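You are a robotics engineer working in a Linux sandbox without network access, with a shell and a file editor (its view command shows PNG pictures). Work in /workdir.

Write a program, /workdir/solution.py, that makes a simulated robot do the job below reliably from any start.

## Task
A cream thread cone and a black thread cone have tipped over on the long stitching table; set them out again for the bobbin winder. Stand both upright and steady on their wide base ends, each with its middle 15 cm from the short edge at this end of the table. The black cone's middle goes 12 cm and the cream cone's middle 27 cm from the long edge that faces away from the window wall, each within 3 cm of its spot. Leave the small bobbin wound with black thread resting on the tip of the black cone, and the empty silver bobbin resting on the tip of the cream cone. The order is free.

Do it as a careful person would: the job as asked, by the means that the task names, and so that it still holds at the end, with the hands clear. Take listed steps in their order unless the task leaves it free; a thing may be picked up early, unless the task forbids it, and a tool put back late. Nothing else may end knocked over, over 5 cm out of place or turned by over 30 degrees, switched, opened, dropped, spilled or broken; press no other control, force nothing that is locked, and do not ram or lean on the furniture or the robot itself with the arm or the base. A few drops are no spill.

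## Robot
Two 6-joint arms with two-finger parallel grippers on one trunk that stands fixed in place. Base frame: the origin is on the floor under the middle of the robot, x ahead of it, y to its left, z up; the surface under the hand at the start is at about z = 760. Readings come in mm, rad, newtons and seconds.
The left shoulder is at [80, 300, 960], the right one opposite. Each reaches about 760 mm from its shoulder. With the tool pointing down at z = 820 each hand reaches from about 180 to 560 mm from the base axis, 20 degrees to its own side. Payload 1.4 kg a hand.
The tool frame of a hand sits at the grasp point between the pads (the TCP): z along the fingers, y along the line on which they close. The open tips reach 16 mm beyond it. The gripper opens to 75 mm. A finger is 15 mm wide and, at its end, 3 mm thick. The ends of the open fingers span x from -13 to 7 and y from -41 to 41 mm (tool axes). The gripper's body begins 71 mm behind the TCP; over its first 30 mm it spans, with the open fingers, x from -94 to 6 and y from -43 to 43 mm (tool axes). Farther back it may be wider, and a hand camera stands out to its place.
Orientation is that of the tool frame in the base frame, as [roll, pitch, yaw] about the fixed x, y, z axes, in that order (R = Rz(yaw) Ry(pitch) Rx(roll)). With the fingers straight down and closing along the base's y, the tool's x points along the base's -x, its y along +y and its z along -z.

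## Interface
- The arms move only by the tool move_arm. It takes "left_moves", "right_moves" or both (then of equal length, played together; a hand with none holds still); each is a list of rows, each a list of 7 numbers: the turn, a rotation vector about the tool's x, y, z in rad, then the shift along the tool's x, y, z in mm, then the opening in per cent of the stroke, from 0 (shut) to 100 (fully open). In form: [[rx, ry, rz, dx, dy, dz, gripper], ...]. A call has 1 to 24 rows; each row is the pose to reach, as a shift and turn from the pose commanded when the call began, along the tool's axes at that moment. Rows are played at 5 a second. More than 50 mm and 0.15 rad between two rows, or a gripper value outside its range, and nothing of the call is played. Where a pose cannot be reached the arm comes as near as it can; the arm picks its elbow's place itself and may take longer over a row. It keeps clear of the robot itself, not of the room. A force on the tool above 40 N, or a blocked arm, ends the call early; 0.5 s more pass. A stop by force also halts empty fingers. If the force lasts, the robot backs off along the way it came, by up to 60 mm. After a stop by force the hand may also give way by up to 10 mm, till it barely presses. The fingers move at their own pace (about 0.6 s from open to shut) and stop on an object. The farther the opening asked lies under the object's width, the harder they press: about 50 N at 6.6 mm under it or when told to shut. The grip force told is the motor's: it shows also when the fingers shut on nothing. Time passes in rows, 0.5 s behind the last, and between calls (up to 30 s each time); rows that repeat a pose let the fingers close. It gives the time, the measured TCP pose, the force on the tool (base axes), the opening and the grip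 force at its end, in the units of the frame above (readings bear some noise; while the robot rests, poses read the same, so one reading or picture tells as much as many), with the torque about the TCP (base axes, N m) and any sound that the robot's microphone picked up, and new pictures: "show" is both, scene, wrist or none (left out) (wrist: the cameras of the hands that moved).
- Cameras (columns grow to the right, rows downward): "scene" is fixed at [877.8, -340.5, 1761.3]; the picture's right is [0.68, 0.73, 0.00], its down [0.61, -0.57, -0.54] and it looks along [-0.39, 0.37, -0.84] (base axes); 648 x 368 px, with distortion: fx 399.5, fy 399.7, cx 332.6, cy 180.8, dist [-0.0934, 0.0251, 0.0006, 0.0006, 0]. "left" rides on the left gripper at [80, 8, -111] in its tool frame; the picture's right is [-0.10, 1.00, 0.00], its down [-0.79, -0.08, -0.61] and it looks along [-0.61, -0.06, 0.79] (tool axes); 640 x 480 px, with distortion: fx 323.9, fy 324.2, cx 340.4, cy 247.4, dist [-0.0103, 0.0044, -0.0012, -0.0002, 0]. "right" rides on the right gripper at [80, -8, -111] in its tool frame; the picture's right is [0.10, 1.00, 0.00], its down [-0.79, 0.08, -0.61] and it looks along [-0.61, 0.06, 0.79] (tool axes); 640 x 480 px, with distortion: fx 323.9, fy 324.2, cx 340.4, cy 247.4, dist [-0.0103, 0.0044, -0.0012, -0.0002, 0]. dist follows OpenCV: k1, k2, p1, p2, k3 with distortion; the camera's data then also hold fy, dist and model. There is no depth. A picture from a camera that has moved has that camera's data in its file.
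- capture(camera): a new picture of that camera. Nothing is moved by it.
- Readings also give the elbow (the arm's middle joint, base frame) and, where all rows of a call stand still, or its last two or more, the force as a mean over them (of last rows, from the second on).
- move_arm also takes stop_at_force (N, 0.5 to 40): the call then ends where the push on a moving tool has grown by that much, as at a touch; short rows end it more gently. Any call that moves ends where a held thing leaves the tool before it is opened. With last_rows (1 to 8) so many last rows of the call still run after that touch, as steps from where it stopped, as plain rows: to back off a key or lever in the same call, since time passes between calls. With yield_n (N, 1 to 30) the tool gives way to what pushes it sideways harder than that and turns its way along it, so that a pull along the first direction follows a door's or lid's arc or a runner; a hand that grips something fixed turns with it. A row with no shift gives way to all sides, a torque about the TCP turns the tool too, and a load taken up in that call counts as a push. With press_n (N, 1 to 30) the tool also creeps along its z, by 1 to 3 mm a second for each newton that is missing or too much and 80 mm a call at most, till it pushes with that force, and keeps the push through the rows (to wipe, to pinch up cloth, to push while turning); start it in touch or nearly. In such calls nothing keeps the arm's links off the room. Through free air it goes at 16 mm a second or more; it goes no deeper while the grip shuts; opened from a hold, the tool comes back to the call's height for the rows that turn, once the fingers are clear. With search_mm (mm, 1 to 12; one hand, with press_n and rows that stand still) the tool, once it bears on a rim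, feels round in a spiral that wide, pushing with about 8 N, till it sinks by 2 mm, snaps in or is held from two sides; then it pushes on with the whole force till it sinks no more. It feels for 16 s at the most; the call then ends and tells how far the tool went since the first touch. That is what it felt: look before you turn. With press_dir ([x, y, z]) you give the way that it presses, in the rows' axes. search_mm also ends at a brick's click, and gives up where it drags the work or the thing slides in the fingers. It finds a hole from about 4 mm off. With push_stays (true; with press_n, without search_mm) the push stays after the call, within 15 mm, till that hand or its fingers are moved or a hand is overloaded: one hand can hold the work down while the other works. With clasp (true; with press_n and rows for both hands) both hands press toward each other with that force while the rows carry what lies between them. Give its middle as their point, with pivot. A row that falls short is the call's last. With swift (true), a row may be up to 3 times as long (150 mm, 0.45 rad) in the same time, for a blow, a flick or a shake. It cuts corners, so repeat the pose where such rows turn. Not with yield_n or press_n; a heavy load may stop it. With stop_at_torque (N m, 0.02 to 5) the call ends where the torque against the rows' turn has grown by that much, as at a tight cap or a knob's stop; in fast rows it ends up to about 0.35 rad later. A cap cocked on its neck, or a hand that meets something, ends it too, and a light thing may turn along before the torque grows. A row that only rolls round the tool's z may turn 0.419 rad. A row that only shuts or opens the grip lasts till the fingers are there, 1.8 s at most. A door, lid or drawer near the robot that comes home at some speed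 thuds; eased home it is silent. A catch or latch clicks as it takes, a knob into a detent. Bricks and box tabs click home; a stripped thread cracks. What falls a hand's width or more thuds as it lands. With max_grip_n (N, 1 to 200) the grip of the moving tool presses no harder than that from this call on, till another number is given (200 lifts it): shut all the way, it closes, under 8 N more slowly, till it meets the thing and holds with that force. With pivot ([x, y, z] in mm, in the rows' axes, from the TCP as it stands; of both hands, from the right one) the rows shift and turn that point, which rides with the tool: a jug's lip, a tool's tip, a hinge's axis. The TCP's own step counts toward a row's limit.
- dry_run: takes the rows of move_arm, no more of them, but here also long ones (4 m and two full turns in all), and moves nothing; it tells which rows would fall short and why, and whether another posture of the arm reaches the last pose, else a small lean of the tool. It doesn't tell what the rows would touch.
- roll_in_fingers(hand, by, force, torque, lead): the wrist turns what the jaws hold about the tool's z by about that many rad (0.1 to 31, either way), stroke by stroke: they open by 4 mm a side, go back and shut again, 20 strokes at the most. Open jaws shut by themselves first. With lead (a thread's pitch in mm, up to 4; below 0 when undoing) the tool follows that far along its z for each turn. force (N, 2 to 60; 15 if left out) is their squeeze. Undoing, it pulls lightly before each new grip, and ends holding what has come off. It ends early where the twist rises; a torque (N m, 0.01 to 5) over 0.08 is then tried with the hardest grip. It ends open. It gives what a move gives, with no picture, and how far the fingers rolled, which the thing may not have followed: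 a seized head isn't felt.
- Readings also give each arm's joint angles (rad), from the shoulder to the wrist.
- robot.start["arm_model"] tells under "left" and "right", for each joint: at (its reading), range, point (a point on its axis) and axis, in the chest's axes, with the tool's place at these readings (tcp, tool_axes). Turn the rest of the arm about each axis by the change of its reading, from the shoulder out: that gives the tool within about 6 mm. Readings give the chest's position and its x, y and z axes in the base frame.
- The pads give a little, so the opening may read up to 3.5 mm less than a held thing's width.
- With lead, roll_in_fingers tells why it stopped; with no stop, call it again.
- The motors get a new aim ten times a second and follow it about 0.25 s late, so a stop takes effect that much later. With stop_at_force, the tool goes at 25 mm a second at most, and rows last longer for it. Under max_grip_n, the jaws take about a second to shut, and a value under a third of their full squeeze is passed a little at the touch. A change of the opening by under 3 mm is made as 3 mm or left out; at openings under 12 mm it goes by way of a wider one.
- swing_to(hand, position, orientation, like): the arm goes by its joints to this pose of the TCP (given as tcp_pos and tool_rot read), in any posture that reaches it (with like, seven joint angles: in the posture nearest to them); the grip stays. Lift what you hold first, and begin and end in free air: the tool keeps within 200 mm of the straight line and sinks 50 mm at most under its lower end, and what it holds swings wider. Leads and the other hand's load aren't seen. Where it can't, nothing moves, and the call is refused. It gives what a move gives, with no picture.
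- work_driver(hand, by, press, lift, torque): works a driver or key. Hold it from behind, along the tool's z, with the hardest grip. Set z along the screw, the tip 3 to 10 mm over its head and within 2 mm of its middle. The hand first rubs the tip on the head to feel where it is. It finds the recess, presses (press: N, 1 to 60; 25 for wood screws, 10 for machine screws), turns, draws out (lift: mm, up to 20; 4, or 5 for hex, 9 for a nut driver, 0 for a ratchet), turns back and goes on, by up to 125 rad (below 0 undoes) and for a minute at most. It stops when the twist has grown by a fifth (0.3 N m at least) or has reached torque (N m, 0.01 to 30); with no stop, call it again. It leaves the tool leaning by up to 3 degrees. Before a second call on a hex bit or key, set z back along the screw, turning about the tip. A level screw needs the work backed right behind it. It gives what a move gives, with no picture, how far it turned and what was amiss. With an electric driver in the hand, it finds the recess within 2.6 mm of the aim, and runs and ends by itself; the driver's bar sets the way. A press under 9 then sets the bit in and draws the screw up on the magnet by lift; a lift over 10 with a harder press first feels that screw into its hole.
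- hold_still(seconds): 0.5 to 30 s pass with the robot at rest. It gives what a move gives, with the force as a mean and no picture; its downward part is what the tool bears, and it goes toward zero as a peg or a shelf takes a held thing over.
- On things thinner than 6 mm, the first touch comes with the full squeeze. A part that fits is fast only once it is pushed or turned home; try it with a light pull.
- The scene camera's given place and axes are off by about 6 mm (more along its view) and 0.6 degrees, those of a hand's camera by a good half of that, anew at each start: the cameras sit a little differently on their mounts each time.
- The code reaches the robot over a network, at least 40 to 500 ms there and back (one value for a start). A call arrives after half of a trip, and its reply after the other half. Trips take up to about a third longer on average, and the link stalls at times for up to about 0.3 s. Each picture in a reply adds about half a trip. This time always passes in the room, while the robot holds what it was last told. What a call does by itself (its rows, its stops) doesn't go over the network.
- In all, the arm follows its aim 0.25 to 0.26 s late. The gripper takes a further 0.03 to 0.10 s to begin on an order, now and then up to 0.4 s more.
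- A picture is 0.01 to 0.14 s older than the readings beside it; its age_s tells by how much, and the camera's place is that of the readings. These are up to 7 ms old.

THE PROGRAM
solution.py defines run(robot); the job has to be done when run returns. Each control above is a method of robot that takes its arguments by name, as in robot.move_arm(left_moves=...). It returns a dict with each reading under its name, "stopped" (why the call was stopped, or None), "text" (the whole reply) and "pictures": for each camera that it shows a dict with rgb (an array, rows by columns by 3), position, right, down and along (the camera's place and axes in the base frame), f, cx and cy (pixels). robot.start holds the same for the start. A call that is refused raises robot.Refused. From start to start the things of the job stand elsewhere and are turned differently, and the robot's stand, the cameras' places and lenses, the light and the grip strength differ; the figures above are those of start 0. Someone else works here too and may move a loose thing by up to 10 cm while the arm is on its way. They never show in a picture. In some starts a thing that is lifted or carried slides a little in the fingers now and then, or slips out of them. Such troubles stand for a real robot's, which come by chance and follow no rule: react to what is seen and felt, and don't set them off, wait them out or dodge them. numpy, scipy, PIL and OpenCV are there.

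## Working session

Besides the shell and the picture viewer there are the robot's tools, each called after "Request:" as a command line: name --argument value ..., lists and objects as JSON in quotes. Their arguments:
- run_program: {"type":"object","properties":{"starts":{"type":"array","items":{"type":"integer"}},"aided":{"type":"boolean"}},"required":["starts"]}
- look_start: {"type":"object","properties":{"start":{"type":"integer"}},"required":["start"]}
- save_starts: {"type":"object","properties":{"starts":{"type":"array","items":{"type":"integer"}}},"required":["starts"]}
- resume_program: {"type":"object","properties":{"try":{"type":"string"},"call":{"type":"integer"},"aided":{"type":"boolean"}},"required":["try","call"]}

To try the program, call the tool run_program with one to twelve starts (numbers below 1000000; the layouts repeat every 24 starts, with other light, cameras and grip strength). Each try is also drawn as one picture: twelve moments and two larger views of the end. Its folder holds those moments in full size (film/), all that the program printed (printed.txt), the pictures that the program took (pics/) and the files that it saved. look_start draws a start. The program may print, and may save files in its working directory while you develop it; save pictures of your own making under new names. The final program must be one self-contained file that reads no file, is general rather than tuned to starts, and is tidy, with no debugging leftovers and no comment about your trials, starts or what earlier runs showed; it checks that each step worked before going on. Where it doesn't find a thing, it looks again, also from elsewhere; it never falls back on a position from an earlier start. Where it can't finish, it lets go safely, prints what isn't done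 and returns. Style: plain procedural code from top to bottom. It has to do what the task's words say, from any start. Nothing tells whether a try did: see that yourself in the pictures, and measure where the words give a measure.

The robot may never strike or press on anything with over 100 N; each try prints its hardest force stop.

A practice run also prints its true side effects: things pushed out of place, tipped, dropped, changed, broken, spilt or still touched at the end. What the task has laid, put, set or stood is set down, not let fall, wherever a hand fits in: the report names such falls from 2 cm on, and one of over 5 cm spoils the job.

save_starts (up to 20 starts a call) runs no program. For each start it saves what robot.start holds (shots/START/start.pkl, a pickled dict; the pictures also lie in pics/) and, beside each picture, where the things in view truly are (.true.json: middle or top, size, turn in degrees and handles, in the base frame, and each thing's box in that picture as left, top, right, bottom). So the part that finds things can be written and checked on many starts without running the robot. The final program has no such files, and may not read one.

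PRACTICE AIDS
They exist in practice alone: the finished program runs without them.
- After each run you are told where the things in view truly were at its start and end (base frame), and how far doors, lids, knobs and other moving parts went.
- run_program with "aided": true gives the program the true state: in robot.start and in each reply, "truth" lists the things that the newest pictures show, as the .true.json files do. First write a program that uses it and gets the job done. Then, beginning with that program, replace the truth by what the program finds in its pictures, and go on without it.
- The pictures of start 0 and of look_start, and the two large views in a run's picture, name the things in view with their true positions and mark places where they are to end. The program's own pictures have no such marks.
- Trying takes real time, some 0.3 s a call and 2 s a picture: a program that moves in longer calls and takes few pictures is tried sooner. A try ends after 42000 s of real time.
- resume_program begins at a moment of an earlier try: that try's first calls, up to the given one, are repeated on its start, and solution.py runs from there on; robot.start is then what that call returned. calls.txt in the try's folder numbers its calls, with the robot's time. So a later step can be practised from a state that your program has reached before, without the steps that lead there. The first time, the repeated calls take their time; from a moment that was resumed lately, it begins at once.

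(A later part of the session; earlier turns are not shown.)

```bash
cd /workdir; cat dev/lg.sh; cat dev/dbg.py; cat dev/t40.py; cat dev/off.py; cat dev/sv.py; cat dev/build.sh; ls runs | tail -20
```

```text
#!/bin/bash
# lg.sh run [from-regex] : condensed log ; T=1 keeps truth
f=$(ls -d /workdir/runs/*$1)/log.txt
if [ -n "$MV" ]; then cat $f; else grep -v -E "  mv |touch_down|sight -> None \[(0.0, )?0.0\]|_in -> $" $f; fi | if [ -n "$T" ]; then sed -E 's/\.0//g'; else sed -E 's/TRUE.*//'; fi | sed -E 's/, .mounts.*//; s/\|[0-9]+\]/]/' | awk -v p="${2:-.}" '$0~p{f=1} f' | cut -c1-${W:-170}


import pickle, time, copy
np.set_printoptions(precision=1, suppress=True, linewidth=220)
_D = SimpleNamespace(n=0, job=None, t0=time.time(), truth=None, fits=[])
_print = print


def log(*a):
    with open("log.txt", "a") as f:
        _print((f"[{_D.job.reply['time_s']:.0f}|{time.time() - _D.t0:.0f}] " if _D.job else "") + " ".join(map(str, a)).replace("np.float64", "").replace("array", ""), file=f)


def print(*a):
    log("PRINT", *a)
    _print(*a)


def _s(t):
    if t is None:
        return "None"
    return f"({getattr(t, 'score', 0):.2f} {t.centre} ax {(100 * t.axis).round().astype(int)})"


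def _wrap(name, before=None, after=None):
    f = globals()[name]

    def g(*a, **k):
        if hasattr(a[0], "robot"):
            _D.job = a[0]
        if before:
            log(name, before(*a, **k))
        r = f(*a, **k)
        if after:
            log(name, "->", after(r, *a, **k))
        return r
    globals()[name] = g


_follow = follow


def follow(job, hand, poses, pace=30.0, **o):
    _D.job = job
    try:
        _follow(job, hand, poses, pace, **o)
    finally:
        r = job.reply
        ex = {a: b for a, b in r.items() if not a.startswith(("left_", "right_", "chest", "left joints", "right joints")) and a not in ("pictures", "truth", "text", "taken", "time_s", "stopped")}
        p, R = read_pose(job, hand)
        log("      mv", hand, len(poses), "at", p, "defl", p - job.aim[hand][0], "F", r[hand + "_force"], "q2 %.2f" % joints_for(hand, p, R)[2], "op", r[hand + "_opening"], r[hand + "_grasp_force"], ("EXTRA", ex) if ex else "")


_look = look


def look(job, camera):
    _D.job = job
    robot, got = job.robot, {}
    smalls = []

    def capture(camera):
        got["r"] = robot.capture(camera=camera)
        smalls.append(cv2.resize(np.asarray(got["r"]["pictures"][camera]["rgb"], np.float32).mean(2), (160, 120), interpolation=cv2.INTER_AREA))
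        return got["r"]
    job.robot = SimpleNamespace(capture=capture, hold_still=robot.hold_still)
    try:
        view = _look(job, camera)
    finally:
        job.robot = robot
    import inspect
    tag = [f.function for f in inspect.stack(0)[1:5] if f.function not in ("g", "look_at", "views_of")][0]
    state = {k: v for k, v in vars(job).items() if k != "robot"}
    state["reply"] = {k: v for k, v in job.reply.items() if k not in ("pictures", "arm_model", "truth")}
    v = {k: x for k, x in vars(view).items() if k not in ("edges", "rgb", "hidden")}
    pickle.dump(dict(job=state, view=v, rgb=cv2.imencode(".png", view.rgb)[1], hidden=cv2.imencode(".png", view.hidden)[1], truth=got["r"].get("truth")), open(f"v{_D.n:03d}_{camera}_{tag}.pkl", "wb"))
    log(f"  LOOK {_D.n} {camera} {tag}", [int(100 * np.percentile(np.abs(a / a.mean() - b / b.mean()), 99)) for a, b in zip(smalls, smalls[1:])], "TRUE " + "; ".join(f"{t['name'][:6]} {t['centre']} {t['tilt']}" for t in got["r"]["truth"] if "centre" in t and ('cone' in t['name'] or 'bobbin' in t['name'])) if got["r"].get("truth") else "")
    _D.n += 1
    _D.fits = []
    return view


_wrap("table_in", after=lambda r, v: r and (r[0], np.degrees(r[1][0, 1])))
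_wrap("cones_in", after=lambda r, v, *a: " ".join(_s(t) + str(cone_name(v, t)) for t in r if t.score > .25))
_wrap("bobbins_in", after=lambda r, v, *a: " ".join(_s(t) for t in r))
_wrap("place_over_tip", after=lambda r, job, h, touching=False: (touching, r - read_pose(job, h)[0]))
_wrap("reach_round", after=lambda r, job, n, g: _s(in_tool(r, *read_pose(job, g.hand))))
_wrap("name_by_feel", after=lambda r, job, n, w: (n, w, r))
_fit = fit


def fit(view, guess, loose):
    _D.fits.append(_fit(view, guess, loose))
    return _D.fits[-1]


_wrap("take_in", after=lambda r, job, v: (list(r), "clutter", len(job.clutter["hand"]) // 4, "mounts", {h: len(m) for h, m in job.mount_errors.items()}))
_wrap("sight", after=lambda r, v, t, rad: _s(r) + (f" moved {r.centre - t.centre}" if r else f" {[round(t.score, 2) for t in _D.fits[-3:]]}"))
_wrap("bobbin_on_tip", after=lambda r, v, c, n: _s(r) + (f" off {r.centre - seat_on(c)}" if r else ""))
_wrap("plan_grasp", after=lambda g, job, n, e: f"{n} {e} {g.hand} cost {g.cost:.2f} {g.place} head {np.degrees(heading_of(g.axes)):.0f} lean {np.degrees(np.arccos(-g.axes[2, 2])):.0f} op {g.opening} room {room_at(job, g.hand, [g.place], g.axes, g.opening, obstacles(job, g.hand, [n])):.0f}")
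_wrap("carry", after=lambda r, job, h, e: r and f"{e} {r[0]} head {np.degrees(heading_of(r[1])):.0f} lean {np.degrees(np.arccos(-r[1][2, 2])):.0f}")
_wrap("check_load", after=lambda r, job, h: (_s(job.load[h]), [round(t.score, 2) for t in _D.fits]))
_wrap("align_with_scene", after=lambda r, job, c: (r, "shift", job.scene_shift, "corner", job.corner, {n: (c.centre - spot(job, n))[:2] for n in SPOTS if off_spot(job, n, c) < 80}))
for _n in ("attend_to", "hunt", "pick_up", "put_aside", "let_go", "recover", "review", "touch_down", "check_cone", "check_bobbin", "check_spot"):
    _wrap(_n, before=lambda job, *a: "=== " + " ".join(str(x) for x in a if not isinstance(x, np.ndarray)))
_run = run


def run(robot):
    try:
        _run(robot)
    finally:
        log("END", _D.job.done, _D.job.attempts)
from off import *
ims=[]
for a in sys.argv[1:]:
    run,n=a.split(':');job,v,T=load(vf(run,int(n)));s=int(run.split('start')[1])
    off=job.corner-true_corner(s)
    for t in T:
        c=np.array(t['centre'])
        if 'cone' in t['name'] and t['tilt']==0 and c[0]<true_corner(s)[0]+260:
            f=search(v,CONE,grid_round(c+off*[1,1,0],70.,3.),[UP],3.,3)
            print(a,c,[(round(x.score,2),(x.centre-c-off)[:2]) for x in f])
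            px=project(v,c+off)
            ims.append(draw(v,[],5,(*px,70,70),a));ims.append(draw(v,f[:1],5,(*px,70,70),a))
save(ims,4)
import sys,glob,pickle,json,time
sys.path.insert(0,'/workdir/dev')
from mont import mont
import os
for _p in ('p0_head','p1_motion','p2_vision','p3_find','p4_job'):
    if os.path.exists(f'/workdir/dev/{_p}.py'): exec(compile(open(f'/workdir/dev/{_p}.py').read(),_p,'exec'))
np.set_printoptions(precision=1,suppress=True,linewidth=220)
NS=SimpleNamespace
def true_corner(s):
    t=json.load(open(f'/workdir/shots/{s%24}/pics/000_scene.true.json'))['things']
    b=t[1]['centre'];return np.array([250+50*round((b[0]-634)/50),150+50*round((b[1]-65)/50),760.])
MOUNTS={}
def fake(r,s):
    job=NS(reply=r,robot=NS(capture=lambda camera:r),mount_errors=MOUNTS.setdefault(s,{h:[] for h in SIDE}),load={h:None for h in SIDE},scene_shift=np.zeros(3),corner=true_corner(s),table_axes=np.diag([1.,-1,1]),cones={},bobbins=[],clutter=np.zeros((0,4)))
    job.rail=balls(np.vstack([on_table(job,*RAIL_POST,np.arange(0,450,20.0)),on_table(job,np.arange(100,900,20.0),RAIL_POST[1],450)]),25)
    return job
def snapview(f):
    r=pickle.load(open(f,'rb'));job=fake(r,int(f.split('start')[-1].split('/')[0].split('_')[0]))
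    return job,look(job,list(r['pictures'])[0]),r.get('truth')
def startview(s,cam='scene'):
    r=pickle.load(open(f'/workdir/shots/{s}/start.pkl','rb'));job=fake(r,s)
    return job,look(job,cam),json.load(open(f'/workdir/shots/{s}/pics/000_scene.true.json'))['things']
def draw(view,things,k=2,crop=None,text=''):
    im=view.rgb[...,::-1].copy()
    e=view.hidden-cv2.erode(view.hidden,np.ones((3,3),np.uint8));im[e>0]=(255,128,0)
    im=cv2.resize(im,None,fx=k,fy=k,interpolation=cv2.INTER_CUBIC)
    for t,c in zip(things,[(0,0,255),(0,200,0),(255,0,255),(0,200,255)]*5):
        for p in outline_in_picture(view,t)[1]: cv2.circle(im,tuple(np.round(((p+.5)*k-.5)).astype(int).tolist()),1,c,-1)
    if crop is not None:
        im=cv2.getRectSubPix(im,(int(crop[2]*k),int(crop[3]*k)),(float(crop[0]*k),float(crop[1]*k)))
    cv2.putText(im,text,(4,14),0,0.5,(255,0,0),1)
    return im
def save(ims,cols,w=None): cv2.imwrite('/workdir/pics/m.png',mont(ims,cols,w))
def load(f):
    d=pickle.load(open(f,'rb'));job=NS(**d['job']);v=NS(**d['view'])
    v.rgb=cv2.imdecode(d['rgb'],1);v.hidden=cv2.imdecode(d['hidden'],0);v.edges=sharp_edges(v.rgb)
    for t in [*job.things.values(),*[l for l in job.load.values() if l]]:
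        if len(t.shape)==len(CONE): t.shape=CONE
    T=[t for t in d['truth'] or [] if 'centre' in t and ('cone' in t['name'] or 'bobbin' in t['name'])]
    return job,v,T
def hand_views(pat='01[123]_*'): return [f for f in sorted(glob.glob(f'/workdir/runs/{pat}/v*.pkl')) if '_scene_' not in f]
def vf(run,n): return glob.glob(f'/workdir/runs/*{run}/v{n:03d}_*')[0]
from off import *
# sv.py run cols width n1 n2 ... ; draws beliefs
ims=[]
for n in sys.argv[4:]:
    run,n=(n.split(':') if ':' in n else (sys.argv[1],n))
    f=vf(run,int(n));job,v,T=load(f)
    th=list(job.things.values())+[placed(l,*read_pose(job,h)) for h,l in job.load.items() if l]
    th=[t for t in th if (t.centre-v.position)@v.axes[2]>40] if not os.environ.get('RAW') else []
    ims.append(draw(v,th,1,None,f.split('start')[-1][:-4]))
save(ims,int(sys.argv[2]),int(sys.argv[3]))
#!/bin/bash
cd /workdir/dev
if [ "$1" = final ]; then cat p0_head.py p1_motion.py p2_vision.py p3_find.py p4_job.py > ../solution.py
else cat p0_head.py p1_motion.py p2_vision.py p3_find.py p4_job.py dbg.py > ../solution.py; fi
python3 -m py_compile ../solution.py && wc -l ../solution.py; rm -rf ../__pycache__
013_start68
013_start69
013_start70
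013_start71
013_start75
014_start100
014_start101
014_start105
014_start106
014_start96
014_start97
014_start98
014_start99
015_start105
016_start105
016_start98
017_start100
017_start106
017_start107
017_start129
```

```bash
cd /workdir/dev; W=200 ./lg.sh 017_start100 | tail -120
```

```text
[344]   LOOK 68 right hunt [13] 
[344] sight -> (0.54 [ 407.9 -120.2  843.1] ax [ -9  -1 100]) moved [-2.3 -4.   9.5]
[344] sight -> None [(0.54), (0.53), 0.0]
[344] take_in -> ([], 'clutter', 0
[348]   LOOK 69 right hunt [2] 
[348] sight -> (0.51 [ 406.9 -111.   836.3] ax [ -8  -2 100]) moved [-3.3  5.2  2.7]
[348] sight -> (0.42 [417.8  57.1 829.9] ax [ -2  -3 100]) moved [14.5 23.4  1.5]
[348] bobbins_in -> (0.63 [643.2  59.  775.9] ax [ -5  -1 100])
[348] take_in -> (['wound'], 'clutter', 0
[353]   LOOK 70 right hunt [7] 
[353] sight -> None [(0.35), (0.33), (0.31)]
[353] sight -> (0.60 [406.6  57.4 833.1] ax [ -8  -5 100]) moved [ 3.3 23.7  4.7]
[353] take_in -> ([], 'clutter', 0
[360]   LOOK 71 right hunt [2] 
[360] take_in -> ([], 'clutter', 3
[364]   LOOK 72 right hunt [1] 
[364] sight -> (0.51 [ 411.5 -118.6  827.9] ax [ -8   0 100]) moved [ 1.3 -2.4 -5.7]
[364] sight -> None [(0.25), (0.17), (0.11)]
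[364] bobbins_in -> (0.65 [626.4  47.4 771.8] ax [ -5  -1 100])
[364] take_in -> (['wound'], 'clutter', 3
[373]   LOOK 73 left hunt [9] 
[373] sight -> (0.60 [ 411.7 -136.7  835.2] ax [ -2   6 100]) moved [  1.4 -20.5   1.7]
[373] sight -> (0.57 [404.6  26.3 829. ] ax [ -2   5 100]) moved [ 1.2 -7.4  0.6]
[373] bobbins_in -> (0.75 [628.5  14.5 758.5] ax [ -2   1 100])
[373] take_in -> (['wound'], 'clutter', 3
[382]   LOOK 74 right hunt [4] 
[382] take_in -> ([], 'clutter', 3
[386]   LOOK 75 right hunt [2] 
[386] bobbins_in -> (0.73 [622.7  44.  771.4] ax [ -7  -1 100])
[386] take_in -> (['wound'], 'clutter', 3
[396]   LOOK 76 left hunt [12] 
[396] bobbins_in -> (0.45 [616.7  12.3 760.9] ax [ -2   0 100])
[396] take_in -> (['wound'], 'clutter', 4
[396] PRINT Setback: the empty bobbin is nowhere to be seen.
[396] recover === 
[396] attend_to === wound
[396] pick_up === wound ['tip', 'aside']
[396] plan_grasp -> wound ['tip', 'aside'] left cost -1.46 [611.2  14.7 770.2] head -24 lean 38 op 48.0 room 25
[400]   LOOK 77 left hover_over [2] 
[400] sight -> None [(0.0)]
[400] sight -> None [(0.0), 0.0]
[400] bobbins_in -> (0.69 [613.6  16.1 762.4] ax [ -2   1 100]) (0.50 [780.7  24.  764.3] ax [  0   1 100])
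[400] take_in -> (['wound', 'empty'], 'clutter', 6
[400] plan_grasp -> wound ['tip', 'aside'] left cost -1.49 [608.1  18.5 771.7] head -24 lean 38 op 48.0 room 27
[404]   LOOK 78 left hover_over [4] 
[404] sight -> (0.61 [613.6  16.6 763.8] ax [-8  7 99]) moved [0.  0.5 1.4]
[406]   LOOK 79 left reach_round [7] 
[406] sight -> (0.58 [616.7  19.1 763.9] ax [-9  8 99]) moved [3.1 2.6 0.1]
[410]   LOOK 80 left reach_round [10] 
[410] sight -> (0.50 [615.5  19.6 763.9] ax [-9  8 99]) moved [-1.2  0.5 -0. ]
[417]   LOOK 81 left reach_round [2] 
[417] sight -> (0.54 [616.8  19.1 764.9] ax [-8  8 99]) moved [15.7 -8.1 -5.3]
[417] reach_round -> (0.00 [ 3.3  0.1 10.8] ax [-53   4 -85])
[421] name_by_feel -> ('wound', 22.4, 'wound')
[423]   LOOK 82 left check_load [2] 
[423] check_load -> ('(0.00 [-3.7 -0.3 19.6] ax [-56  -2 -83])', [(0.63)])
[423] carry -> None
[423] put_aside === left
[427]   LOOK 83 left check_load [5] 
[427] check_load -> ('(0.00 [-6.1  0.2 22.2] ax [-49  -5 -87])', [(0.42), (0.35), (0.39)])
[427] carry -> aside [534.6 -36.9 779.4] head -64 lean 39
[431] let_go === left
[435] attend_to === wound
[435] pick_up === wound ['tip', 'aside']
[435] plan_grasp -> wound ['tip', 'aside'] right cost -1.70 [540.3 -52.6 779.6] head -12 lean 23 op 48.0 room 16
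[447]   LOOK 84 right hover_over [3] 
[447] sight -> None [(0.2), (0.2), (0.33)]
[447] sight -> None [(0.06), (0.06), (0.06)]
[447] bobbins_in -> (0.74 [556.4 -24.9 771.6] ax [ -6  -1 100])
[447] take_in -> (['wound'], 'clutter', 4
[447] plan_grasp -> wound ['tip', 'aside'] right cost -1.81 [553.1 -25.6 782.1] head 12 lean 23 op 48.0 room 21
[453]   LOOK 85 right hover_over [1] 
[453] sight -> (0.75 [552.1 -28.4 768.6] ax [-11  -1  99]) moved [-4.3 -3.4 -3. ]
[457]   LOOK 86 right reach_round [2] 
[457] sight -> (0.70 [550.8 -28.8 769.5] ax [ -8  -2 100]) moved [-1.4 -0.4  0.9]
[460]   LOOK 87 right reach_round [1] 
[460] sight -> (0.67 [550.  -28.5 768.2] ax [ -8  -2 100]) moved [-0.8  0.3 -1.3]
[468]   LOOK 88 right reach_round [1] 
[468] sight -> (0.68 [548.5 -26.8 768.9] ax [ -7  -3 100]) moved [ 4.8  3.3 -3.7]
[468] reach_round -> (0.00 [ 1.3  1.8 11.7] ax [-32  -1 -95])
[471] name_by_feel -> ('wound', 22.8, 'wound')
[473]   LOOK 89 right check_load [2] 
[473] check_load -> ('(0.00 [-0.9 -0.1 14.3] ax [-31   0 -95])', [(0.68)])
[478]   LOOK 90 right check_load [8] 
[478] check_load -> ('(0.00 [ 0.6  0.  12.5] ax [-32   0 -95])', [(0.69)])
[478] carry -> tip [399.8  34.2 910. ] head 4 lean 18
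[478]   LOOK 91 right check_load [2] 
[478] check_load -> ('(0.00 [ 0.9 -0.  12.2] ax [-32   0 -95])', [(0.69)])
[478] sight -> (0.61 [407.1  52.6 834.6] ax [ -8  -4 100]) moved [ 3.7 18.8  6.2]
[478] place_over_tip -> (False, ([ -1.3,  15.2, -30.9]))
[481]   LOOK 92 right check_load [2] 
[481] check_load -> ('(0.00 [ 0.9 -0.1 11.8] ax [-32   0 -95])', [(0.69)])
[481] sight -> (0.62 [405.4  52.9 835.4] ax [-10  -5  99]) moved [-1.6  0.3  0.8]
[481] place_over_tip -> (False, ([ -3.3,   0.5, -14. ]))
[488]   LOOK 93 right check_load [2] 
[488] check_load -> ('(0.00 [-0.2 -0.4 13.7] ax [-29   0 -96])', [(0.65)])
[488] sight -> (0.60 [404.2  52.1 835.3] ax [-11  -5  99]) moved [-1.2 -0.8 -0.1]
[488] place_over_tip -> (True, ([3.4, 0.5, 0. ]))
[493]   LOOK 94 right check_load [2] 
[493] check_load -> ('(0.00 [-0.3 -0.5 13.8] ax [-26   0 -97])', [(0.65)])
[493] sight -> (0.60 [405.6  50.9 834.9] ax [-11  -4  99]) moved [ 1.4 -1.3 -0.4]
[493] place_over_tip -> (True, ([ 1.1, -1.2,  0. ]))
[493] let_go === right
[498] check_bobbin === wound right
[498]   LOOK 95 right check_bobbin [7] 
[498] sight -> (0.56 [407.6  52.4 836.3] ax [-10  -4  99]) moved [2.  1.5 1.3]
[498] bobbin_on_tip -> (0.70 [401.   50.8 902.6] ax [-10  -4  99]) off [ 0.5  1.5 -1.5]
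[498] review === 
[498] check_bobbin === wound
[501]   LOOK 96 right check_bobbin [2] 
[501] sight -> (0.57 [407.6  54.1 835.6] ax [-10  -5  99]) moved [-0.   1.7 -0.7]
[501] bobbin_on_tip -> (0.70 [401.2  52.2 902.5] ax [-10  -5  99]) off [ 0.2  1.6 -1. ]
[501] check_spot === black 24.0
[507]   LOOK 97 scene align_with_scene [] 
[507] align_with_scene -> (True, 'shift', ([-0.5, 14.1,  0. ]), 'corner', ([255.6, 165.4, 760. ]), {'black': ([1.1, 7.5])})
[507] check_spot === cream 24.0
[507]   LOOK 98 scene align_with_scene [] 
[507] align_with_scene -> (True, 'shift', ([-2.5, 10.4,  0. ]), 'corner', ([253.6, 161.7, 760. ]), {'cream': ([ 4.6, -9.1])})
[507] PRINT Not done: the empty bobbin is not in its place.
[507] END {'cream', 'black', 'wound'} {'black': 1, 'cream': 1, 'wound': 3, 'empty': 8}
```

```bash
cd /workdir/dev; T=1 W=330 ./lg.sh 017_start100 "attend_to === empty" | head -70
```

```text
[195] attend_to === empty
[195] hunt === empty
[200]   LOOK 38 right hunt [2] TRUE thread [406, -128, 822] 0; thread [405, 34, 822] 0; empty  [414, -124, 891] 0; bobbin [607, 28, 765] 0
[200] sight -> (0.56 [ 412.1 -119.2  831.3] ax [ -8  -2 100]) moved [ 1.9 -3.  -2.2]
[200] sight -> (0.61 [409.9  41.9 832.5] ax [ -8  -3 100]) moved [6.6 8.1 4.1]
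[200] bobbins_in -> (0.68 [642.   55.7 768.7] ax [ -4  -2 100])
[200] take_in -> (['wound'], 'clutter', 3
[204]   LOOK 39 right hunt [2] TRUE thread [406, -128, 822] 0; thread [405, 34, 822] 0; empty  [414, -124, 891] 0; bobbin [607, 28, 765] 0
[204] bobbins_in -> (0.70 [630.3  40.9 767.8] ax [ -3   1 100])
[204] take_in -> (['wound'], 'clutter', 5
[207]   LOOK 40 right hunt [2] TRUE thread [406, -128, 822] 0; thread [405, 34, 822] 0; empty  [414, -124, 891] 0; bobbin [607, 28, 765] 0
[207] sight -> None [(0.17), (0.28), (0.11)]
[207] sight -> (0.44 [414.6  42.1 824.5] ax [ -7  -4 100]) moved [11.3  8.4 -3.9]
[207] bobbins_in -> (0.63 [632.4  48.7 766.9] ax [ -2   0 100])
[207] take_in -> (['wound'], 'clutter', 4
[212]   LOOK 41 right hunt [2] TRUE thread [406, -128, 822] 0; thread [405, 34, 822] 0; empty  [414, -124, 891] 0; bobbin [607, 28, 765] 0
[212] sight -> (0.55 [ 412.2 -117.7  840.3] ax [ -9  -2 100]) moved [ 2.  -1.5  6.8]
[212] sight -> (0.50 [417.9  54.1 833.6] ax [ -6  -2 100]) moved [14.5 20.4  5.2]
[212] bobbins_in -> (0.59 [653.1  64.  772.5] ax [ -3  -1 100])
[212] take_in -> (['wound'], 'clutter', 2
[216]   LOOK 42 right hunt [12] TRUE thread [406, -128, 822] 0; thread [405, 34, 822] 0; empty  [414, -124, 891] 0; bobbin [607, 28, 765] 0
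[216] sight -> (0.56 [ 409.5 -132.2  832.7] ax [ -8   2 100]) moved [ -0.8 -16.   -0.8]
[216] sight -> None [(0.26), (0.26), (0.25)]
[216] take_in -> ([], 'clutter', 0
[221]   LOOK 43 right hunt [3] TRUE thread [406, -128, 822] 0; thread [405, 34, 822] 0; empty  [414, -124, 891] 0; bobbin [607, 28, 765] 0
[221] sight -> (0.53 [ 409.4 -114.9  838.5] ax [ -8  -3 100]) moved [-0.9  1.3  4.9]
[221] sight -> None [(09), (0.18), (0.22)]
[221] take_in -> ([], 'clutter', 0
[226]   LOOK 44 right hunt [5] TRUE thread [406, -128, 822] 0; thread [405, 34, 822] 0; empty  [414, -124, 891] 0; bobbin [607, 28, 765] 0
[226] sight -> (0.53 [ 412.5 -106.2  827.8] ax [ -8  -4 100]) moved [ 2.2 10.  -5.7]
[226] sight -> (0.62 [409.3  59.3 835.8] ax [-7 -7 99]) moved [ 5.9 25.6  7.4]
[226] bobbins_in -> (0.65 [645.2  61.9 772.3] ax [ -4  -1 100])
[226] take_in -> (['wound'], 'clutter', 0
[232]   LOOK 45 right hunt [4] TRUE thread [406, -128, 822] 0; thread [405, 34, 822] 0; empty  [414, -124, 891] 0; bobbin [607, 28, 765] 0
[232] sight -> None [(03), (0.33), (0.12)]
[232] sight -> None [(0.33), (0.12), 0]
[232] take_in -> ([], 'clutter', 2
[236]   LOOK 46 right hunt [1] TRUE thread [406, -128, 822] 0; thread [405, 34, 822] 0; empty  [414, -124, 891] 0; bobbin [607, 28, 765] 0
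[236] sight -> (0.52 [ 411.2 -119.3  828.8] ax [ -8  -1 100]) moved [ 1.  -3.1 -4.7]
[236] sight -> None [(0.26), (0.26), (07)]
[236] bobbins_in -> (0.67 [628.8  49.7 771.6] ax [ -4   0 100])
[236] take_in -> (['wound'], 'clutter', 3
[245]   LOOK 47 left hunt [2] TRUE thread [406, -128, 822] 0; thread [405, 34, 822] 0; empty  [414, -124, 891] 0; bobbin [607, 28, 765] 0
[245] sight -> None [(02), (0.13), (08)]
[245] sight -> (0.70 [403.3  23.2 826.7] ax [ -2   4 100]) moved [ -0.  -10.5  -1.7]
[245] bobbins_in -> (0.70 [618.7  24.  761.2] ax [ -2   1 100])
[245] take_in -> (['wound'], 'clutter', 6
[255]   LOOK 48 right hunt [3] TRUE thread [406, -128, 822] 0; thread [405, 34, 822] 0; empty  [414, -124, 891] 0; bobbin [607, 28, 765] 0
[255] take_in -> ([], 'clutter', 8
[259]   LOOK 49 right hunt [1] TRUE thread [406, -128, 822] 0; thread [405, 34, 822] 0; empty  [414, -124, 891] 0; bobbin [607, 28, 765] 0
[259] bobbins_in -> (0.69 [626.3  47.1 767.8] ax [ -4   0 100])
[259] take_in -> (['wound'], 'clutter', 5
[263]   LOOK 50 right hunt [5] TRUE thread [406, -128, 822] 0; thread [405, 34, 822] 0; empty  [414, -124, 891] 0; bobbin [607, 28, 765] 0
[263] sight -> None [(05), (09), (08)]
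[263] bobbins_in -> (0.60 [628.9  50.4 780.1] ax [ -6  -2 100])
[263] take_in -> (['wound'], 'clutter', 3
[267]   LOOK 51 right hunt [1] TRUE thread [406, -128, 822] 0; thread [405, 34, 822] 0; empty  [414, -124, 891] 0; bobbin [607, 28, 765] 0
[267] sight -> (0.49 [ 413.6 -120.4  831.3] ax [ -8  -3 100]) moved [ 3.3 -4.2 -2.2]
[267] sight -> (0.38 [412.   46.7 833.5] ax [ -7  -1 100]) moved [ 8.6 13.   5.2]
[267] bobbins_in -> (0.75 [634.7  55.4 774.1] ax [ -2   0 100])
[267] take_in -> (['wound'], 'clutter', 0
[272]   LOOK 52 right hunt [2] TRUE thread [406, -128, 822] 0; thread [405, 34, 822] 0; empty  [414, -124, 891] 0; bobbin [607, 28, 765] 0
[272] bobbins_in -> (0.74 [630.5  40.7 764.2] ax [ -1   1 100])
[272] take_in -> (['wound'], 'clutter', 6
[275]   LOOK 53 right hunt [1] TRUE thread [406, -128, 822] 0; thread [405, 34, 822] 0; empty  [414, -124, 891] 0; bobbin [607, 28, 765] 0
[275] sight -> (0.54 [ 418.9 -124.6  823.2] ax [ -8  -1 100]) moved [  8.6  -8.4 -10.3]
[275] sight -> (0.66 [414.6  37.2 825.6] ax [ -7  -7 100]) moved [11.2  3.5 -2.8]
[275] bobbins_in -> (0.75 [630.4  49.8 766.1] ax [ -1   0 100])
[275] take_in -> (['wound'], 'clutter', 3
[280]   LOOK 54 right hunt [1] TRUE thread [406, -128, 822] 0; thread [405, 34, 822] 0; empty  [414, -124, 891] 0; bobbin [607, 28, 765] 0
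```

```bash
cd /workdir/dev; MV=1 T=1 W=260 ./lg.sh 017_start100 "attend_to === (empty|wound)" | awk '/attend_to === empty/{c++} c<2' | tail -75
```

```text
[459]       mv right 1 at [547.3 -28.6 784.5] defl [ 2.5  3.4 15.8] F [1.5, 1, 4.8] q2 0.89 op 47.9 0.1 
[460]       mv right 1 at [547.6 -28.7 784. ] defl [ 0.8  2.1 18.9] F [-2.5, -1.4, 4.3] q2 0.89 op 47.9 0.1 
[460]   LOOK 87 right reach_round [1] TRUE thread [406, -128, 822] 0; thread [405, 34, 822] 0; empty  [414, -124, 891] 0; bobbin [543, -41, 765] 0
[460] sight -> (0.67 [550.  -28.5 768.2] ax [ -8  -2 100]) moved [-0.8  0.3 -1.3]
[463]       mv right 1 at [535.5 -33.7 798.7] defl [-0.2 -2.4 -7.6] F [2.4, 0.8, -0.8] q2 0.96 op 47.9 0 
[464]       mv right 1 at [535.2 -33.8 799.4] defl [ -3.5  -3.8 -10.4] F [-2, -1.2, -1.9] q2 0.96 op 47.9 0.2 
[464]       mv right 1 at [539.1 -30.9 802.3] defl [-2.8 -2.6 -7.5] F [-2.7, -2.5, -0.7] q2 0.95 op 47.9 0.2 
[464] touch_down === right
[467]       mv right 1 at [540.6 -31.8 784.5] defl [ 3.1  1.2 12.6] F [-4.2, -2.2, 5.3] q2 0.96 op 47.9 0 
[468]       mv right 1 at [539.6 -30.9 784.3] defl [ 2.8  0.9 18.3] F [-7, -4.7, 3.7] q2 0.96 op 47.9 0.1 
[468]   LOOK 88 right reach_round [1] TRUE thread [406, -128, 822] 0; thread [405, 34, 822] 0; empty  [414, -124, 891] 0; bobbin [543, -41, 765] 0
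[468] sight -> (0.68 [548.5 -26.8 768.9] ax [ -7  -3 100]) moved [ 4.8  3.3 -3.7]
[468] reach_round -> (00 [ 1.3  1.8 11.7] ax [-32  -1 -95])
[469]       mv right 1 at [540.5 -31.3 785.9] defl [ 0.9 -0.4  1.6] F [6.6, 3.3, 0.5] q2 0.96 op 47.9 0.1 
[471]       mv right 2 at [539.6 -31.9 785.9] defl [ 0.  -1.   1.6] F [2, 1.6, 0.7] q2 0.97 op 22.8 19 
[471] name_by_feel -> ('wound', 22.8, 'wound')
[473]       mv right 1 at [539.2 -32.4 812.1] defl [ -2.9  -1.9 -10.1] F [-2.6, -2, -2.5] q2 0.92 op 22.8 18.6 
[473]   LOOK 89 right check_load [2] TRUE thread [406, -128, 822] 0; thread [405, 34, 822] 0; empty  [414, -124, 891] 0; bobbin [543, -43, 791] 0
[473] check_load -> ('(00 [-0.9 -0.1 14.3] ax [-31   0 -95])', [(0.68)])
[478]       mv right 15 at [400.2  34.4 945.5] defl [ 0.4 -1.1 -6.9] F [6.6, 6.8, 1.9] q2 0.88 op 22.8 18.7 
[478]   LOOK 90 right check_load [8] TRUE thread [406, -128, 822] 0; thread [405, 34, 822] 0; empty  [414, -124, 891] 0; bobbin [407, 20, 924] 5
[478] check_load -> ('(00 [ 0.6  0.  12.5] ax [-32   0 -95])', [(0.69)])
[478] carry -> tip [399.8  34.2 910. ] head 4 lean 18
[478]   LOOK 91 right check_load [2] TRUE thread [406, -128, 822] 0; thread [405, 34, 822] 0; empty  [414, -124, 891] 0; bobbin [407, 20, 924] 5
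[478] check_load -> ('(00 [ 0.9 -0.  12.2] ax [-32   0 -95])', [(0.69)])
[478] sight -> (0.61 [407.1  52.6 834.6] ax [ -8  -4 100]) moved [ 3.7 18.8  6.2]
[478] place_over_tip -> (False, ([ -1.3,  15.2, -30.9]))
[481]       mv right 1 at [398.9  49.2 928.8] defl [-1.4 -3.2  4.8] F [-4.9, -6.5, -1.4] q2 0.87 op 22.8 19.2 
[481]   LOOK 92 right check_load [2] TRUE thread [406, -128, 822] 0; thread [405, 34, 822] 0; empty  [414, -124, 891] 0; bobbin [406, 34, 909] 5
[481] check_load -> ('(00 [ 0.9 -0.1 11.8] ax [-32   0 -95])', [(0.69)])
[481] sight -> (0.62 [405.4  52.9 835.4] ax [-10  -5  99]) moved [-1.6  0.3  0.8]
[481] place_over_tip -> (False, ([ -3.3,   0.5, -14. ]))
[483]       mv right 1 at [393.5  48.7 915.1] defl [ 0.4 -3.1 -8.4] F [3, 2.7, -0.6] q2 0.93 op 22.8 19.1 
[484]       mv right 1 at [395.2  47.8 918.7] defl [ -1.6  -2.4 -10.7] F [-0.9, -1.7, -2.4] q2 0.93 op 22.8 19 
[485]       mv right 1 at [396.1  50.2 923. ] defl [-0.6 -1.3 -0.2] F [-5.3, -6, -3.3] q2 0.92 op 22.8 19.3 
[485]       mv right 1 at [396.3  49.4 920.2] defl [1.2 0.1 2.4] F [-1, -1.9, 0.7] q2 0.93 op 22.8 19.2 
[485] touch_down === right
[486]       mv right 1 at [395.7  49.3 912.5] defl [ 1.  -0.9 -0.6] F [6.8, 6.6, 3.8] q2 0.98 op 22.8 19 
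[488]       mv right 1 at [395.5  49.4 911. ] defl [ 1.2  0.5 12.7] F [0.6, 0.7, 4.2] q2 0.99 op 22.8 18.8 
[488]   LOOK 93 right check_load [2] TRUE thread [406, -128, 822] 0; thread [405, 34, 822] 0; empty  [414, -124, 891] 0; bobbin [402, 34, 891] 3
[488] check_load -> ('(00 [-0.2 -0.4 13.7] ax [-29   0 -96])', [(0.65)])
[488] sight -> (0.60 [404.2  52.1 835.3] ax [-11  -5  99]) moved [-1.2 -0.8 -0.1]
[488] place_over_tip -> (True, ([3.4, 0.5, 0. ]))
[490]       mv right 1 at [396.2  49.9 920.5] defl [0.5 0.2 2.2] F [-4.5, -5.9, -1.4] q2 0.93 op 22.8 19 
[491]       mv right 1 at [398.1  48.8 917.5] defl [-1.9 -0.2  3.3] F [-9.8, -9.5, -2.9] q2 0.93 op 22.8 19.1 
[491] touch_down === right
[492]       mv right 1 at [397.8  50.9 910.9] defl [ 0.   2.2 10.4] F [0.8, -0.8, 4.2] q2 0.95 op 22.8 19.6 
[493]       mv right 1 at [398.9  49.8 910.8] defl [-0.6  2.4 14.5] F [4.3, 5.4, 7.3] q2 0.99 op 22.8 19.3 
[493]   LOOK 94 right check_load [2] TRUE thread [406, -128, 822] 0; thread [405, 34, 822] 0; empty  [414, -124, 891] 0; bobbin [404, 36, 891] 2
[493] check_load -> ('(00 [-0.3 -0.5 13.8] ax [-26   0 -97])', [(0.65)])
[493] sight -> (0.60 [405.6  50.9 834.9] ax [-11  -4  99]) moved [ 1.4 -1.3 -0.4]
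[493] place_over_tip -> (True, ([ 1.1, -1.2,  0. ]))
[493] let_go === right
[494]       mv right 1 at [398.4  50.1 911.4] defl [-0.5  0.3  0.6] F [-2.4, -2.7, -1.2] q2 0.99 op 22.8 18.4 
[496]       mv right 2 at [398.6  50.  911.5] defl [-0.3  0.2  0.7] F [0.6, 0.6, -0.1] q2 0.99 op 47.9 0 
[498]       mv right 1 at [397.   48.2 952.3] defl [0.2 0.1 3.6] F [-5.2, -4.3, -2.4] q2 0.81 op 47.9 0 
[498] check_bobbin === wound right
[498]   LOOK 95 right check_bobbin [7] TRUE thread [406, -128, 822] 0; thread [405, 34, 822] 0; empty  [414, -124, 891] 0; bobbin [405, 36, 890] 0
[498] sight -> (0.56 [407.6  52.4 836.3] ax [-10  -4  99]) moved [2.  1.5 1.3]
[498] bobbin_on_tip -> (0.70 [401.   50.8 902.6] ax [-10  -4  99]) off [ 0.5  1.5 -1.5]
[498] review === 
[498] check_bobbin === wound
[501]       mv right 4 at [381.6  45.9 951.9] defl [ 2.4  0.2 -0.6] F [2.7, 1.8, 0.5] q2 0.81 op 74.9 0.1 
[501]   LOOK 96 right check_bobbin [2] TRUE thread [406, -128, 822] 0; thread [405, 34, 822] 0; empty  [414, -124, 891] 0; bobbin [405, 36, 890] 0
[501] sight -> (0.57 [407.6  54.1 835.6] ax [-10  -5  99]) moved [-0.   1.7 -0.7]
[501] bobbin_on_tip -> (0.70 [401.2  52.2 902.5] ax [-10  -5  99]) off [ 0.2  1.6 -1. ]
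[501] check_spot === black 24
[507]       mv right 18 at [ 249.2 -296.7  940. ] defl [0.3 0.6 0.2] F [3.7, -0.1, 0.3] q2 2.11 op 74.9 0.2 
[507]   LOOK 97 scene align_with_scene [] TRUE thread [406, -128, 822] 0; thread [405, 34, 822] 0; empty  [414, -124, 891] 0; bobbin [405, 36, 890] 0
[507] align_with_scene -> (True, 'shift', ([-0.5, 14.1,  0. ]), 'corner', ([255.6, 165.4, 760. ]), {'black': ([1.1, 7.5])})
[507] check_spot === cream 24
[507]   LOOK 98 scene align_with_scene [] TRUE thread [406, -128, 822] 0; thread [405, 34, 822] 0; empty  [414, -124, 891] 0; bobbin [405, 36, 890] 0
[507] align_with_scene -> (True, 'shift', ([-2.5, 10.4,  0. ]), 'corner', ([253.6, 161.7, 760. ]), {'cream': ([ 4.6, -9.1])})
[507] PRINT Not done: the empty bobbin is not in its place.
[507] END {'cream', 'black', 'wound'} {'black': 1, 'cream': 1, 'wound': 3, 'empty': 8}
```

```bash
cd /workdir/dev; MV=1 T=1 W=260 ./lg.sh 017_start100 | awk '/^\[1[4-9][0-9]\]/' | sed -E 's/thread \[405, 34, 822\] 0; //' | tail -75
```

```text
[146] sight -> (0.61 [ 626.6 -107.5  777.8] ax [ -8   0 100]) moved [-6.1 -0.9  3.3]
[146] reach_round -> (00 [ 5.  -0.5  9.9] ax [-44   1 -90])
[147]       mv right 1 at [ 630.5 -105.7  787.2] defl [-0.4  0.2  1. ] F [-7.2, -3, 0.8] q2 0.73 op 47.9 0.2 
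[149]       mv right 2 at [ 630.6 -105.5  787.4] defl [-0.3  0.4  1.2] F [1, 0, -0.1] q2 0.73 op 24.4 17.5 
[149] name_by_feel -> ('wound', 24.4, 'empty')
[151]       mv right 1 at [ 624.4 -107.4  810.1] defl [ -2.5  -0.6 -10.8] F [14.7, 5.9, -1.6] q2 0.73 op 24.4 17.8 
[151]   LOOK 27 right check_load [1] TRUE thread [406, -128, 822] 0; empty  [622, -117, 788] 1; bobbin [607, 28, 765] 0; thread [1018, -290, 822] 0
[151] check_load -> ('(00 [ 4.3 -0.  11.3] ax [-45   1 -89])', [(0.8)])
[156]       mv right 18 at [ 394.1 -129.2  935.8] defl [ 1.  -1.7 -2.9] F [4, 1.8, -0.3] q2 1.81 op 24.4 17.7 
[156]   LOOK 28 right check_load [2] TRUE thread [406, -128, 822] 0; empty  [394, -139, 917] 4; bobbin [607, 28, 765] 0
[156] check_load -> ('(00 [ 5.   0.2 10. ] ax [-45   1 -89])', [(0.8)])
[156] carry -> tip [ 396.2 -126.3  902.7] head -4 lean 27
[156]   LOOK 29 right check_load [5] TRUE thread [406, -128, 822] 0; empty  [394, -139, 917] 4; bobbin [607, 28, 765] 0
[156] check_load -> ('(00 [5.  0.2 9.9] ax [-45   1 -89])', [(0.8)])
[156] sight -> (0.63 [ 409.6 -116.8  835.2] ax [ -9  -2 100]) moved [ 7.8  9.7 12.6]
[156] place_over_tip -> (False, ([  9.5,  11.1, -21.5]))
[159]       mv right 1 at [ 402.6 -119.7  924.4] defl [-3.8 -4.  -1. ] F [-4.8, -4, -2.1] q2 1.79 op 24.4 18 
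[160]       mv right 1 at [ 404.2 -118.4  926.8] defl [-2.6 -4.5 -4.7] F [-1.2, -1.4, -2.4] q2 1.78 op 24.4 17.7 
[160]   LOOK 30 right check_load [9] TRUE thread [406, -128, 822] 0; empty  [405, -129, 907] 4; bobbin [607, 28, 765] 0
[160] check_load -> ('(00 [ 5.1 -0.1 10.2] ax [-45   1 -89])', [(0.81)])
[160] sight -> (0.62 [ 408.9 -116.4  834.7] ax [ -9  -1 100]) moved [-0.7  0.4 -0.5]
[160] place_over_tip -> (False, ([ -1.7,   1. , -12.7]))
[161]       mv right 1 at [ 400.8 -118.7  917.4] defl [ 0.2 -0.6  3.6] F [1.5, -0.1, 1.1] q2 1.81 op 24.4 17.9 
[162]       mv right 1 at [ 400.6 -119.6  918. ] defl [-2.4 -2.7 -3.3] F [-3.1, -1.6, -2.1] q2 1.81 op 24.4 17.1 
[163]       mv right 1 at [ 402.3 -117.1  920.5] defl [-2.6 -2.5 -2.7] F [2.4, 1.7, -0.6] q2 1.80 op 24.4 17.4 
[163] touch_down === right
[164]       mv right 1 at [ 401.6 -118.1  910.6] defl [0.6 1.1 5.8] F [0.9, 1.3, 2.9] q2 1.84 op 24.4 17.2 
[165]       mv right 1 at [ 404.5 -117.2  910.6] defl [ 4.3  0.8 12. ] F [-1.7, 0.1, 4.7] q2 1.84 op 24.4 17.8 
[165]   LOOK 31 right check_load [2] TRUE thread [408, -127, 823] 1; empty  [405, -127, 892] 3; bobbin [607, 28, 765] 0
[165] check_load -> ('(00 [ 4.7  0.4 10.3] ax [-45   1 -89])', [(0.79)])
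[165] sight -> (0.63 [ 408.9 -115.7  834.1] ax [ -7  -1 100]) moved [ 0.1  0.7 -0.6]
[165] place_over_tip -> (True, ([ 4.5,  0.4, -0. ]))
[168]       mv right 1 at [ 404.8 -117.4  920.2] defl [-1.3 -1.2 -6.9] F [2.6, 1.9, -1.3] q2 1.81 op 24.4 17.2 
[169]       mv right 1 at [ 409.  -117.4  916.4] defl [-1.4 -0.7  1.5] F [-7.4, -2.9, -1.7] q2 1.79 op 24.4 17.8 
[169] touch_down === right
[170]       mv right 1 at [ 408.9 -116.   910. ] defl [2.  1.3 8.8] F [-0.5, -0.1, 1.1] q2 1.81 op 24.4 17.7 
[171]       mv right 1 at [ 413.4 -115.4  910.2] defl [ 6.3  3.  15.2] F [1.3, 2.2, 7.2] q2 1.81 op 24.4 17.1 
[171]   LOOK 32 right check_load [5] TRUE thread [408, -127, 824] 2; empty  [414, -125, 892] 2; bobbin [607, 28, 765] 0
[171] check_load -> ('(00 [ 4.3  0.1 10.8] ax [-45   2 -90])', [(0.79)])
[171] sight -> (0.62 [ 410.  -116.5  833.1] ax [ -5   0 100]) moved [ 1.1 -0.8 -1. ]
[171] place_over_tip -> (True, ([-3.3, -1.6,  0. ]))
[174]       mv right 1 at [ 413.3 -115.6  919.6] defl [-1.7 -1.1 -7.2] F [0.5, -0.1, -2.3] q2 1.78 op 24.4 17.8 
[175]       mv right 1 at [ 407.9 -117.4  914.9] defl [1.8 1.1 5. ] F [-3.1, -1.1, -0.9] q2 1.79 op 24.4 18.1 
[175]       mv right 1 at [ 408.5 -117.3  915.5] defl [-2.8 -0.5  0.3] F [-4, -1.8, -0.9] q2 1.79 op 24.4 18.3 
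[175] touch_down === right
[177]       mv right 1 at [ 410.6 -116.4  910.3] defl [2.2 2.5 9.6] F [2.3, 1, 4.8] q2 1.80 op 24.4 17.3 
[178]       mv right 1 at [ 413.  -114.4  910.5] defl [ 4.8  4.3 15.8] F [2.1, 1.8, 6.5] q2 1.81 op 24.4 17.6 
[178]   LOOK 33 right check_load [2] TRUE thread [408, -127, 824] 2; empty  [414, -125, 892] 2; bobbin [607, 28, 765] 0
[178] check_load -> ('(00 [ 3.7 -0.2 11.2] ax [-44   1 -90])', [(0.77)])
[178] sight -> (0.60 [ 410.3 -116.2  833.5] ax [ -5   0 100]) moved [0.2 0.3 0.5]
[178] place_over_tip -> (True, ([-2.7, -1.9, -0. ]))
[178] let_go === right
[179]       mv right 1 at [ 412.9 -115.1  911.2] defl [-0.1 -0.7  0.7] F [-0.8, 0.2, 0.5] q2 1.80 op 24.4 17.4 
[180]       mv right 2 at [ 412.8 -114.8  911.2] defl [-0.2 -0.4  0.7] F [-1.4, -0.2, -0.4] q2 1.80 op 48.5 0 
[182]       mv right 1 at [ 413.2 -116.5  951.5] defl [-0.7 -2.3 -6.4] F [-2.8, -2, -3.8] q2 1.68 op 48.5 0.1 
[182] check_bobbin === empty right
[182]   LOOK 34 right check_bobbin [6] TRUE thread [406, -128, 822] 0; empty  [414, -124, 891] 0; bobbin [607, 28, 765] 0
[182] sight -> (0.52 [ 410.3 -117.2  834.6] ax [ -7  -2 100]) moved [ 0.  -1.   1.1]
[182] bobbin_on_tip -> None
[186]       mv right 5 at [ 385.3 -123.2  949.9] defl [-1.1 -0.3  1.4] F [-3.1, -1.1, -1.5] q2 1.58 op 74.9 0.2 
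[186]   LOOK 35 right check_bobbin [5] TRUE thread [406, -128, 822] 0; empty  [414, -124, 891] 0; bobbin [607, 28, 765] 0
[186] sight -> (0.54 [ 412.8 -118.6  832.9] ax [ -8  -2 100]) moved [ 2.5 -2.4 -0.6]
[186] bobbin_on_tip -> None
[190]       mv right 7 at [ 390.3 -135.2  950.2] defl [-0.7  0.3 -2.2] F [-3.6, -1, -1.7] q2 1.58 op 74.9 0.2 
[190]   LOOK 36 right check_bobbin [3] TRUE thread [406, -128, 822] 0; empty  [414, -124, 891] 0; bobbin [607, 28, 765] 0
[190] sight -> (0.50 [ 414.3 -121.6  835. ] ax [ -9  -3 100]) moved [ 4.  -5.4  1.5]
[190] bobbin_on_tip -> None
[195]       mv right 15 at [ 388.2 -103.8  951.1] defl [-0.4 -1.5  2.8] F [-2.3, -2.4, -0.4] q2 1.46 op 74.9 0.1 
[195]   LOOK 37 right check_bobbin [7] TRUE thread [406, -128, 822] 0; empty  [414, -124, 891] 0; bobbin [607, 28, 765] 0
[195] sight -> (0.52 [ 412.1 -114.9  832.4] ax [-10   0 100]) moved [ 1.8  1.3 -1.1]
[195] bobbin_on_tip -> None
[195] PRINT Setback: the empty bobbin does not rest on the tip.
[195] recover === 
[195] attend_to === empty
[195] hunt === empty
```

```bash
cd /workdir/dev; export OMP_NUM_THREADS=1 OPENBLAS_NUM_THREADS=1; T=1 W=250 ./lg.sh 017_start107 | grep -E "scene|align|table_in|check_spot|PRINT|let_go" | head -60
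```

```text
[6]   LOOK 0 scene find_table [] TRUE thread [633, -100, 787] 96; thread [634, 15, 787] 96; empty  [478, -255, 766] 0; bobbin [273, 70, 765] 0
[6] table_in -> (([271.4, 116.7, 760. ]), (0.28208086525394055))
[61] PRINT Setback: the left arm stopped: stopped in row 8 (left hand): the held thing left the tool; the commanded pose is now the measured one.
[106] let_go === right
[148]   LOOK 21 scene align_with_scene [] TRUE thread [419, -154, 823] 1; thread [625, 23, 787] 96; empty  [478, -309, 766] 0; bobbin [273, 70, 765] 0; thread [742, -340, 822] 0; thread [822, -340, 822] 0
[148] align_with_scene -> (True, 'shift', ([-4.2, -1.8,  0. ]), 'corner', ([267.2, 114.8, 760. ]), {'cream': ([4.7, 3.2])})
[148] let_go === right
[154] check_spot === cream 17
[162]   LOOK 23 scene align_with_scene [] TRUE thread [421, -153, 822] 0; thread [625, 23, 787] 96; empty  [478, -309, 766] 0; bobbin [273, 70, 765] 0
[162] align_with_scene -> (True, 'shift', ([-17.4, -10.3,   0. ]), 'corner', ([253.9, 106.3, 760. ]), {'cream': ([15.1, 11.1])})
[162] PRINT Setback: the cream cone stands 19 mm off its spot.
[186] PRINT Setback: the left arm stopped: stopped in row 8 (left hand): the held thing left the tool; the commanded pose is now the measured one.
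[224]   LOOK 34 scene align_with_scene [] TRUE thread [404, -161, 823] 1; thread [615, 28, 787] 96; empty  [478, -309, 766] 0; bobbin [273, 70, 765] 0; thread [742, -340, 822] 0
[224] align_with_scene -> (False, 'shift', ([-17.4, -10.3,   0. ]), 'corner', ([253.9, 106.3, 760. ]), {'cream': ([-2.3,  0.8])})
[224] let_go === right
[230] check_spot === cream 17
[234]   LOOK 36 scene align_with_scene [] TRUE thread [403, -159, 822] 0; thread [615, 28, 787] 96; empty  [478, -309, 766] 0; bobbin [273, 70, 765] 0
[234] align_with_scene -> (True, 'shift', ([-23. , -14.5,   0. ]), 'corner', ([248.3, 102.1, 760. ]), {'cream': ([-1.2,  5.5])})
[270]   LOOK 43 scene align_with_scene [] TRUE thread [403, -159, 822] 0; thread [391, -18, 824] 2; empty  [478, -309, 766] 0; bobbin [273, 70, 765] 0
[270] align_with_scene -> (False, 'shift', ([-23. , -14.5,   0. ]), 'corner', ([248.3, 102.1, 760. ]), {'black': ([0.5, 1.3])})
[270] let_go === left
[275] check_spot === black 17
[280]   LOOK 45 scene align_with_scene [] TRUE thread [403, -159, 822] 0; thread [393, -18, 822] 0; empty  [478, -309, 766] 0; bobbin [273, 70, 765] 0
[280] align_with_scene -> (True, 'shift', ([-11.4,  -4.5,   0. ]), 'corner', ([260. , 112.2, 760. ]), {'black': ([-15. ,  -7.8])})
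[325] let_go === right
[389] let_go === right
[404] check_spot === black 24
[408]   LOOK 71 scene align_with_scene [] TRUE thread [403, -159, 822] 0; thread [393, -18, 822] 0; empty  [405, -157, 891] 0; bobbin [394, -16, 890] 0
[408] align_with_scene -> (True, 'shift', ([-10. ,  -9.5,   0. ]), 'corner', ([261.4, 107.2, 760. ]), {'black': ([-21.5, -10.6])})
[408] PRINT Setback: the black cone stands 24 mm off its spot.
[445] let_go === right
[453] PRINT Setback: the black cone is not where it was.
[500] let_go === right
[508] PRINT Setback: the black cone is not where it was.
[525] PRINT Setback: the black cone is not where it was.
[535] check_spot === cream 24
[539]   LOOK 90 scene align_with_scene [] TRUE thread [400, -171, 822] 0; thread [460, -319, 822] 0; empty  [403, -169, 891] 0; bobbin [463, -312, 890] 0
[539] align_with_scene -> (True, 'shift', ([-24.6, -16.5,   0. ]), 'corner', ([246.8, 100.1, 760. ]), {'cream': ([-3.4, -5.6])})
[539] PRINT Not done: the black cone is not in its place.
```

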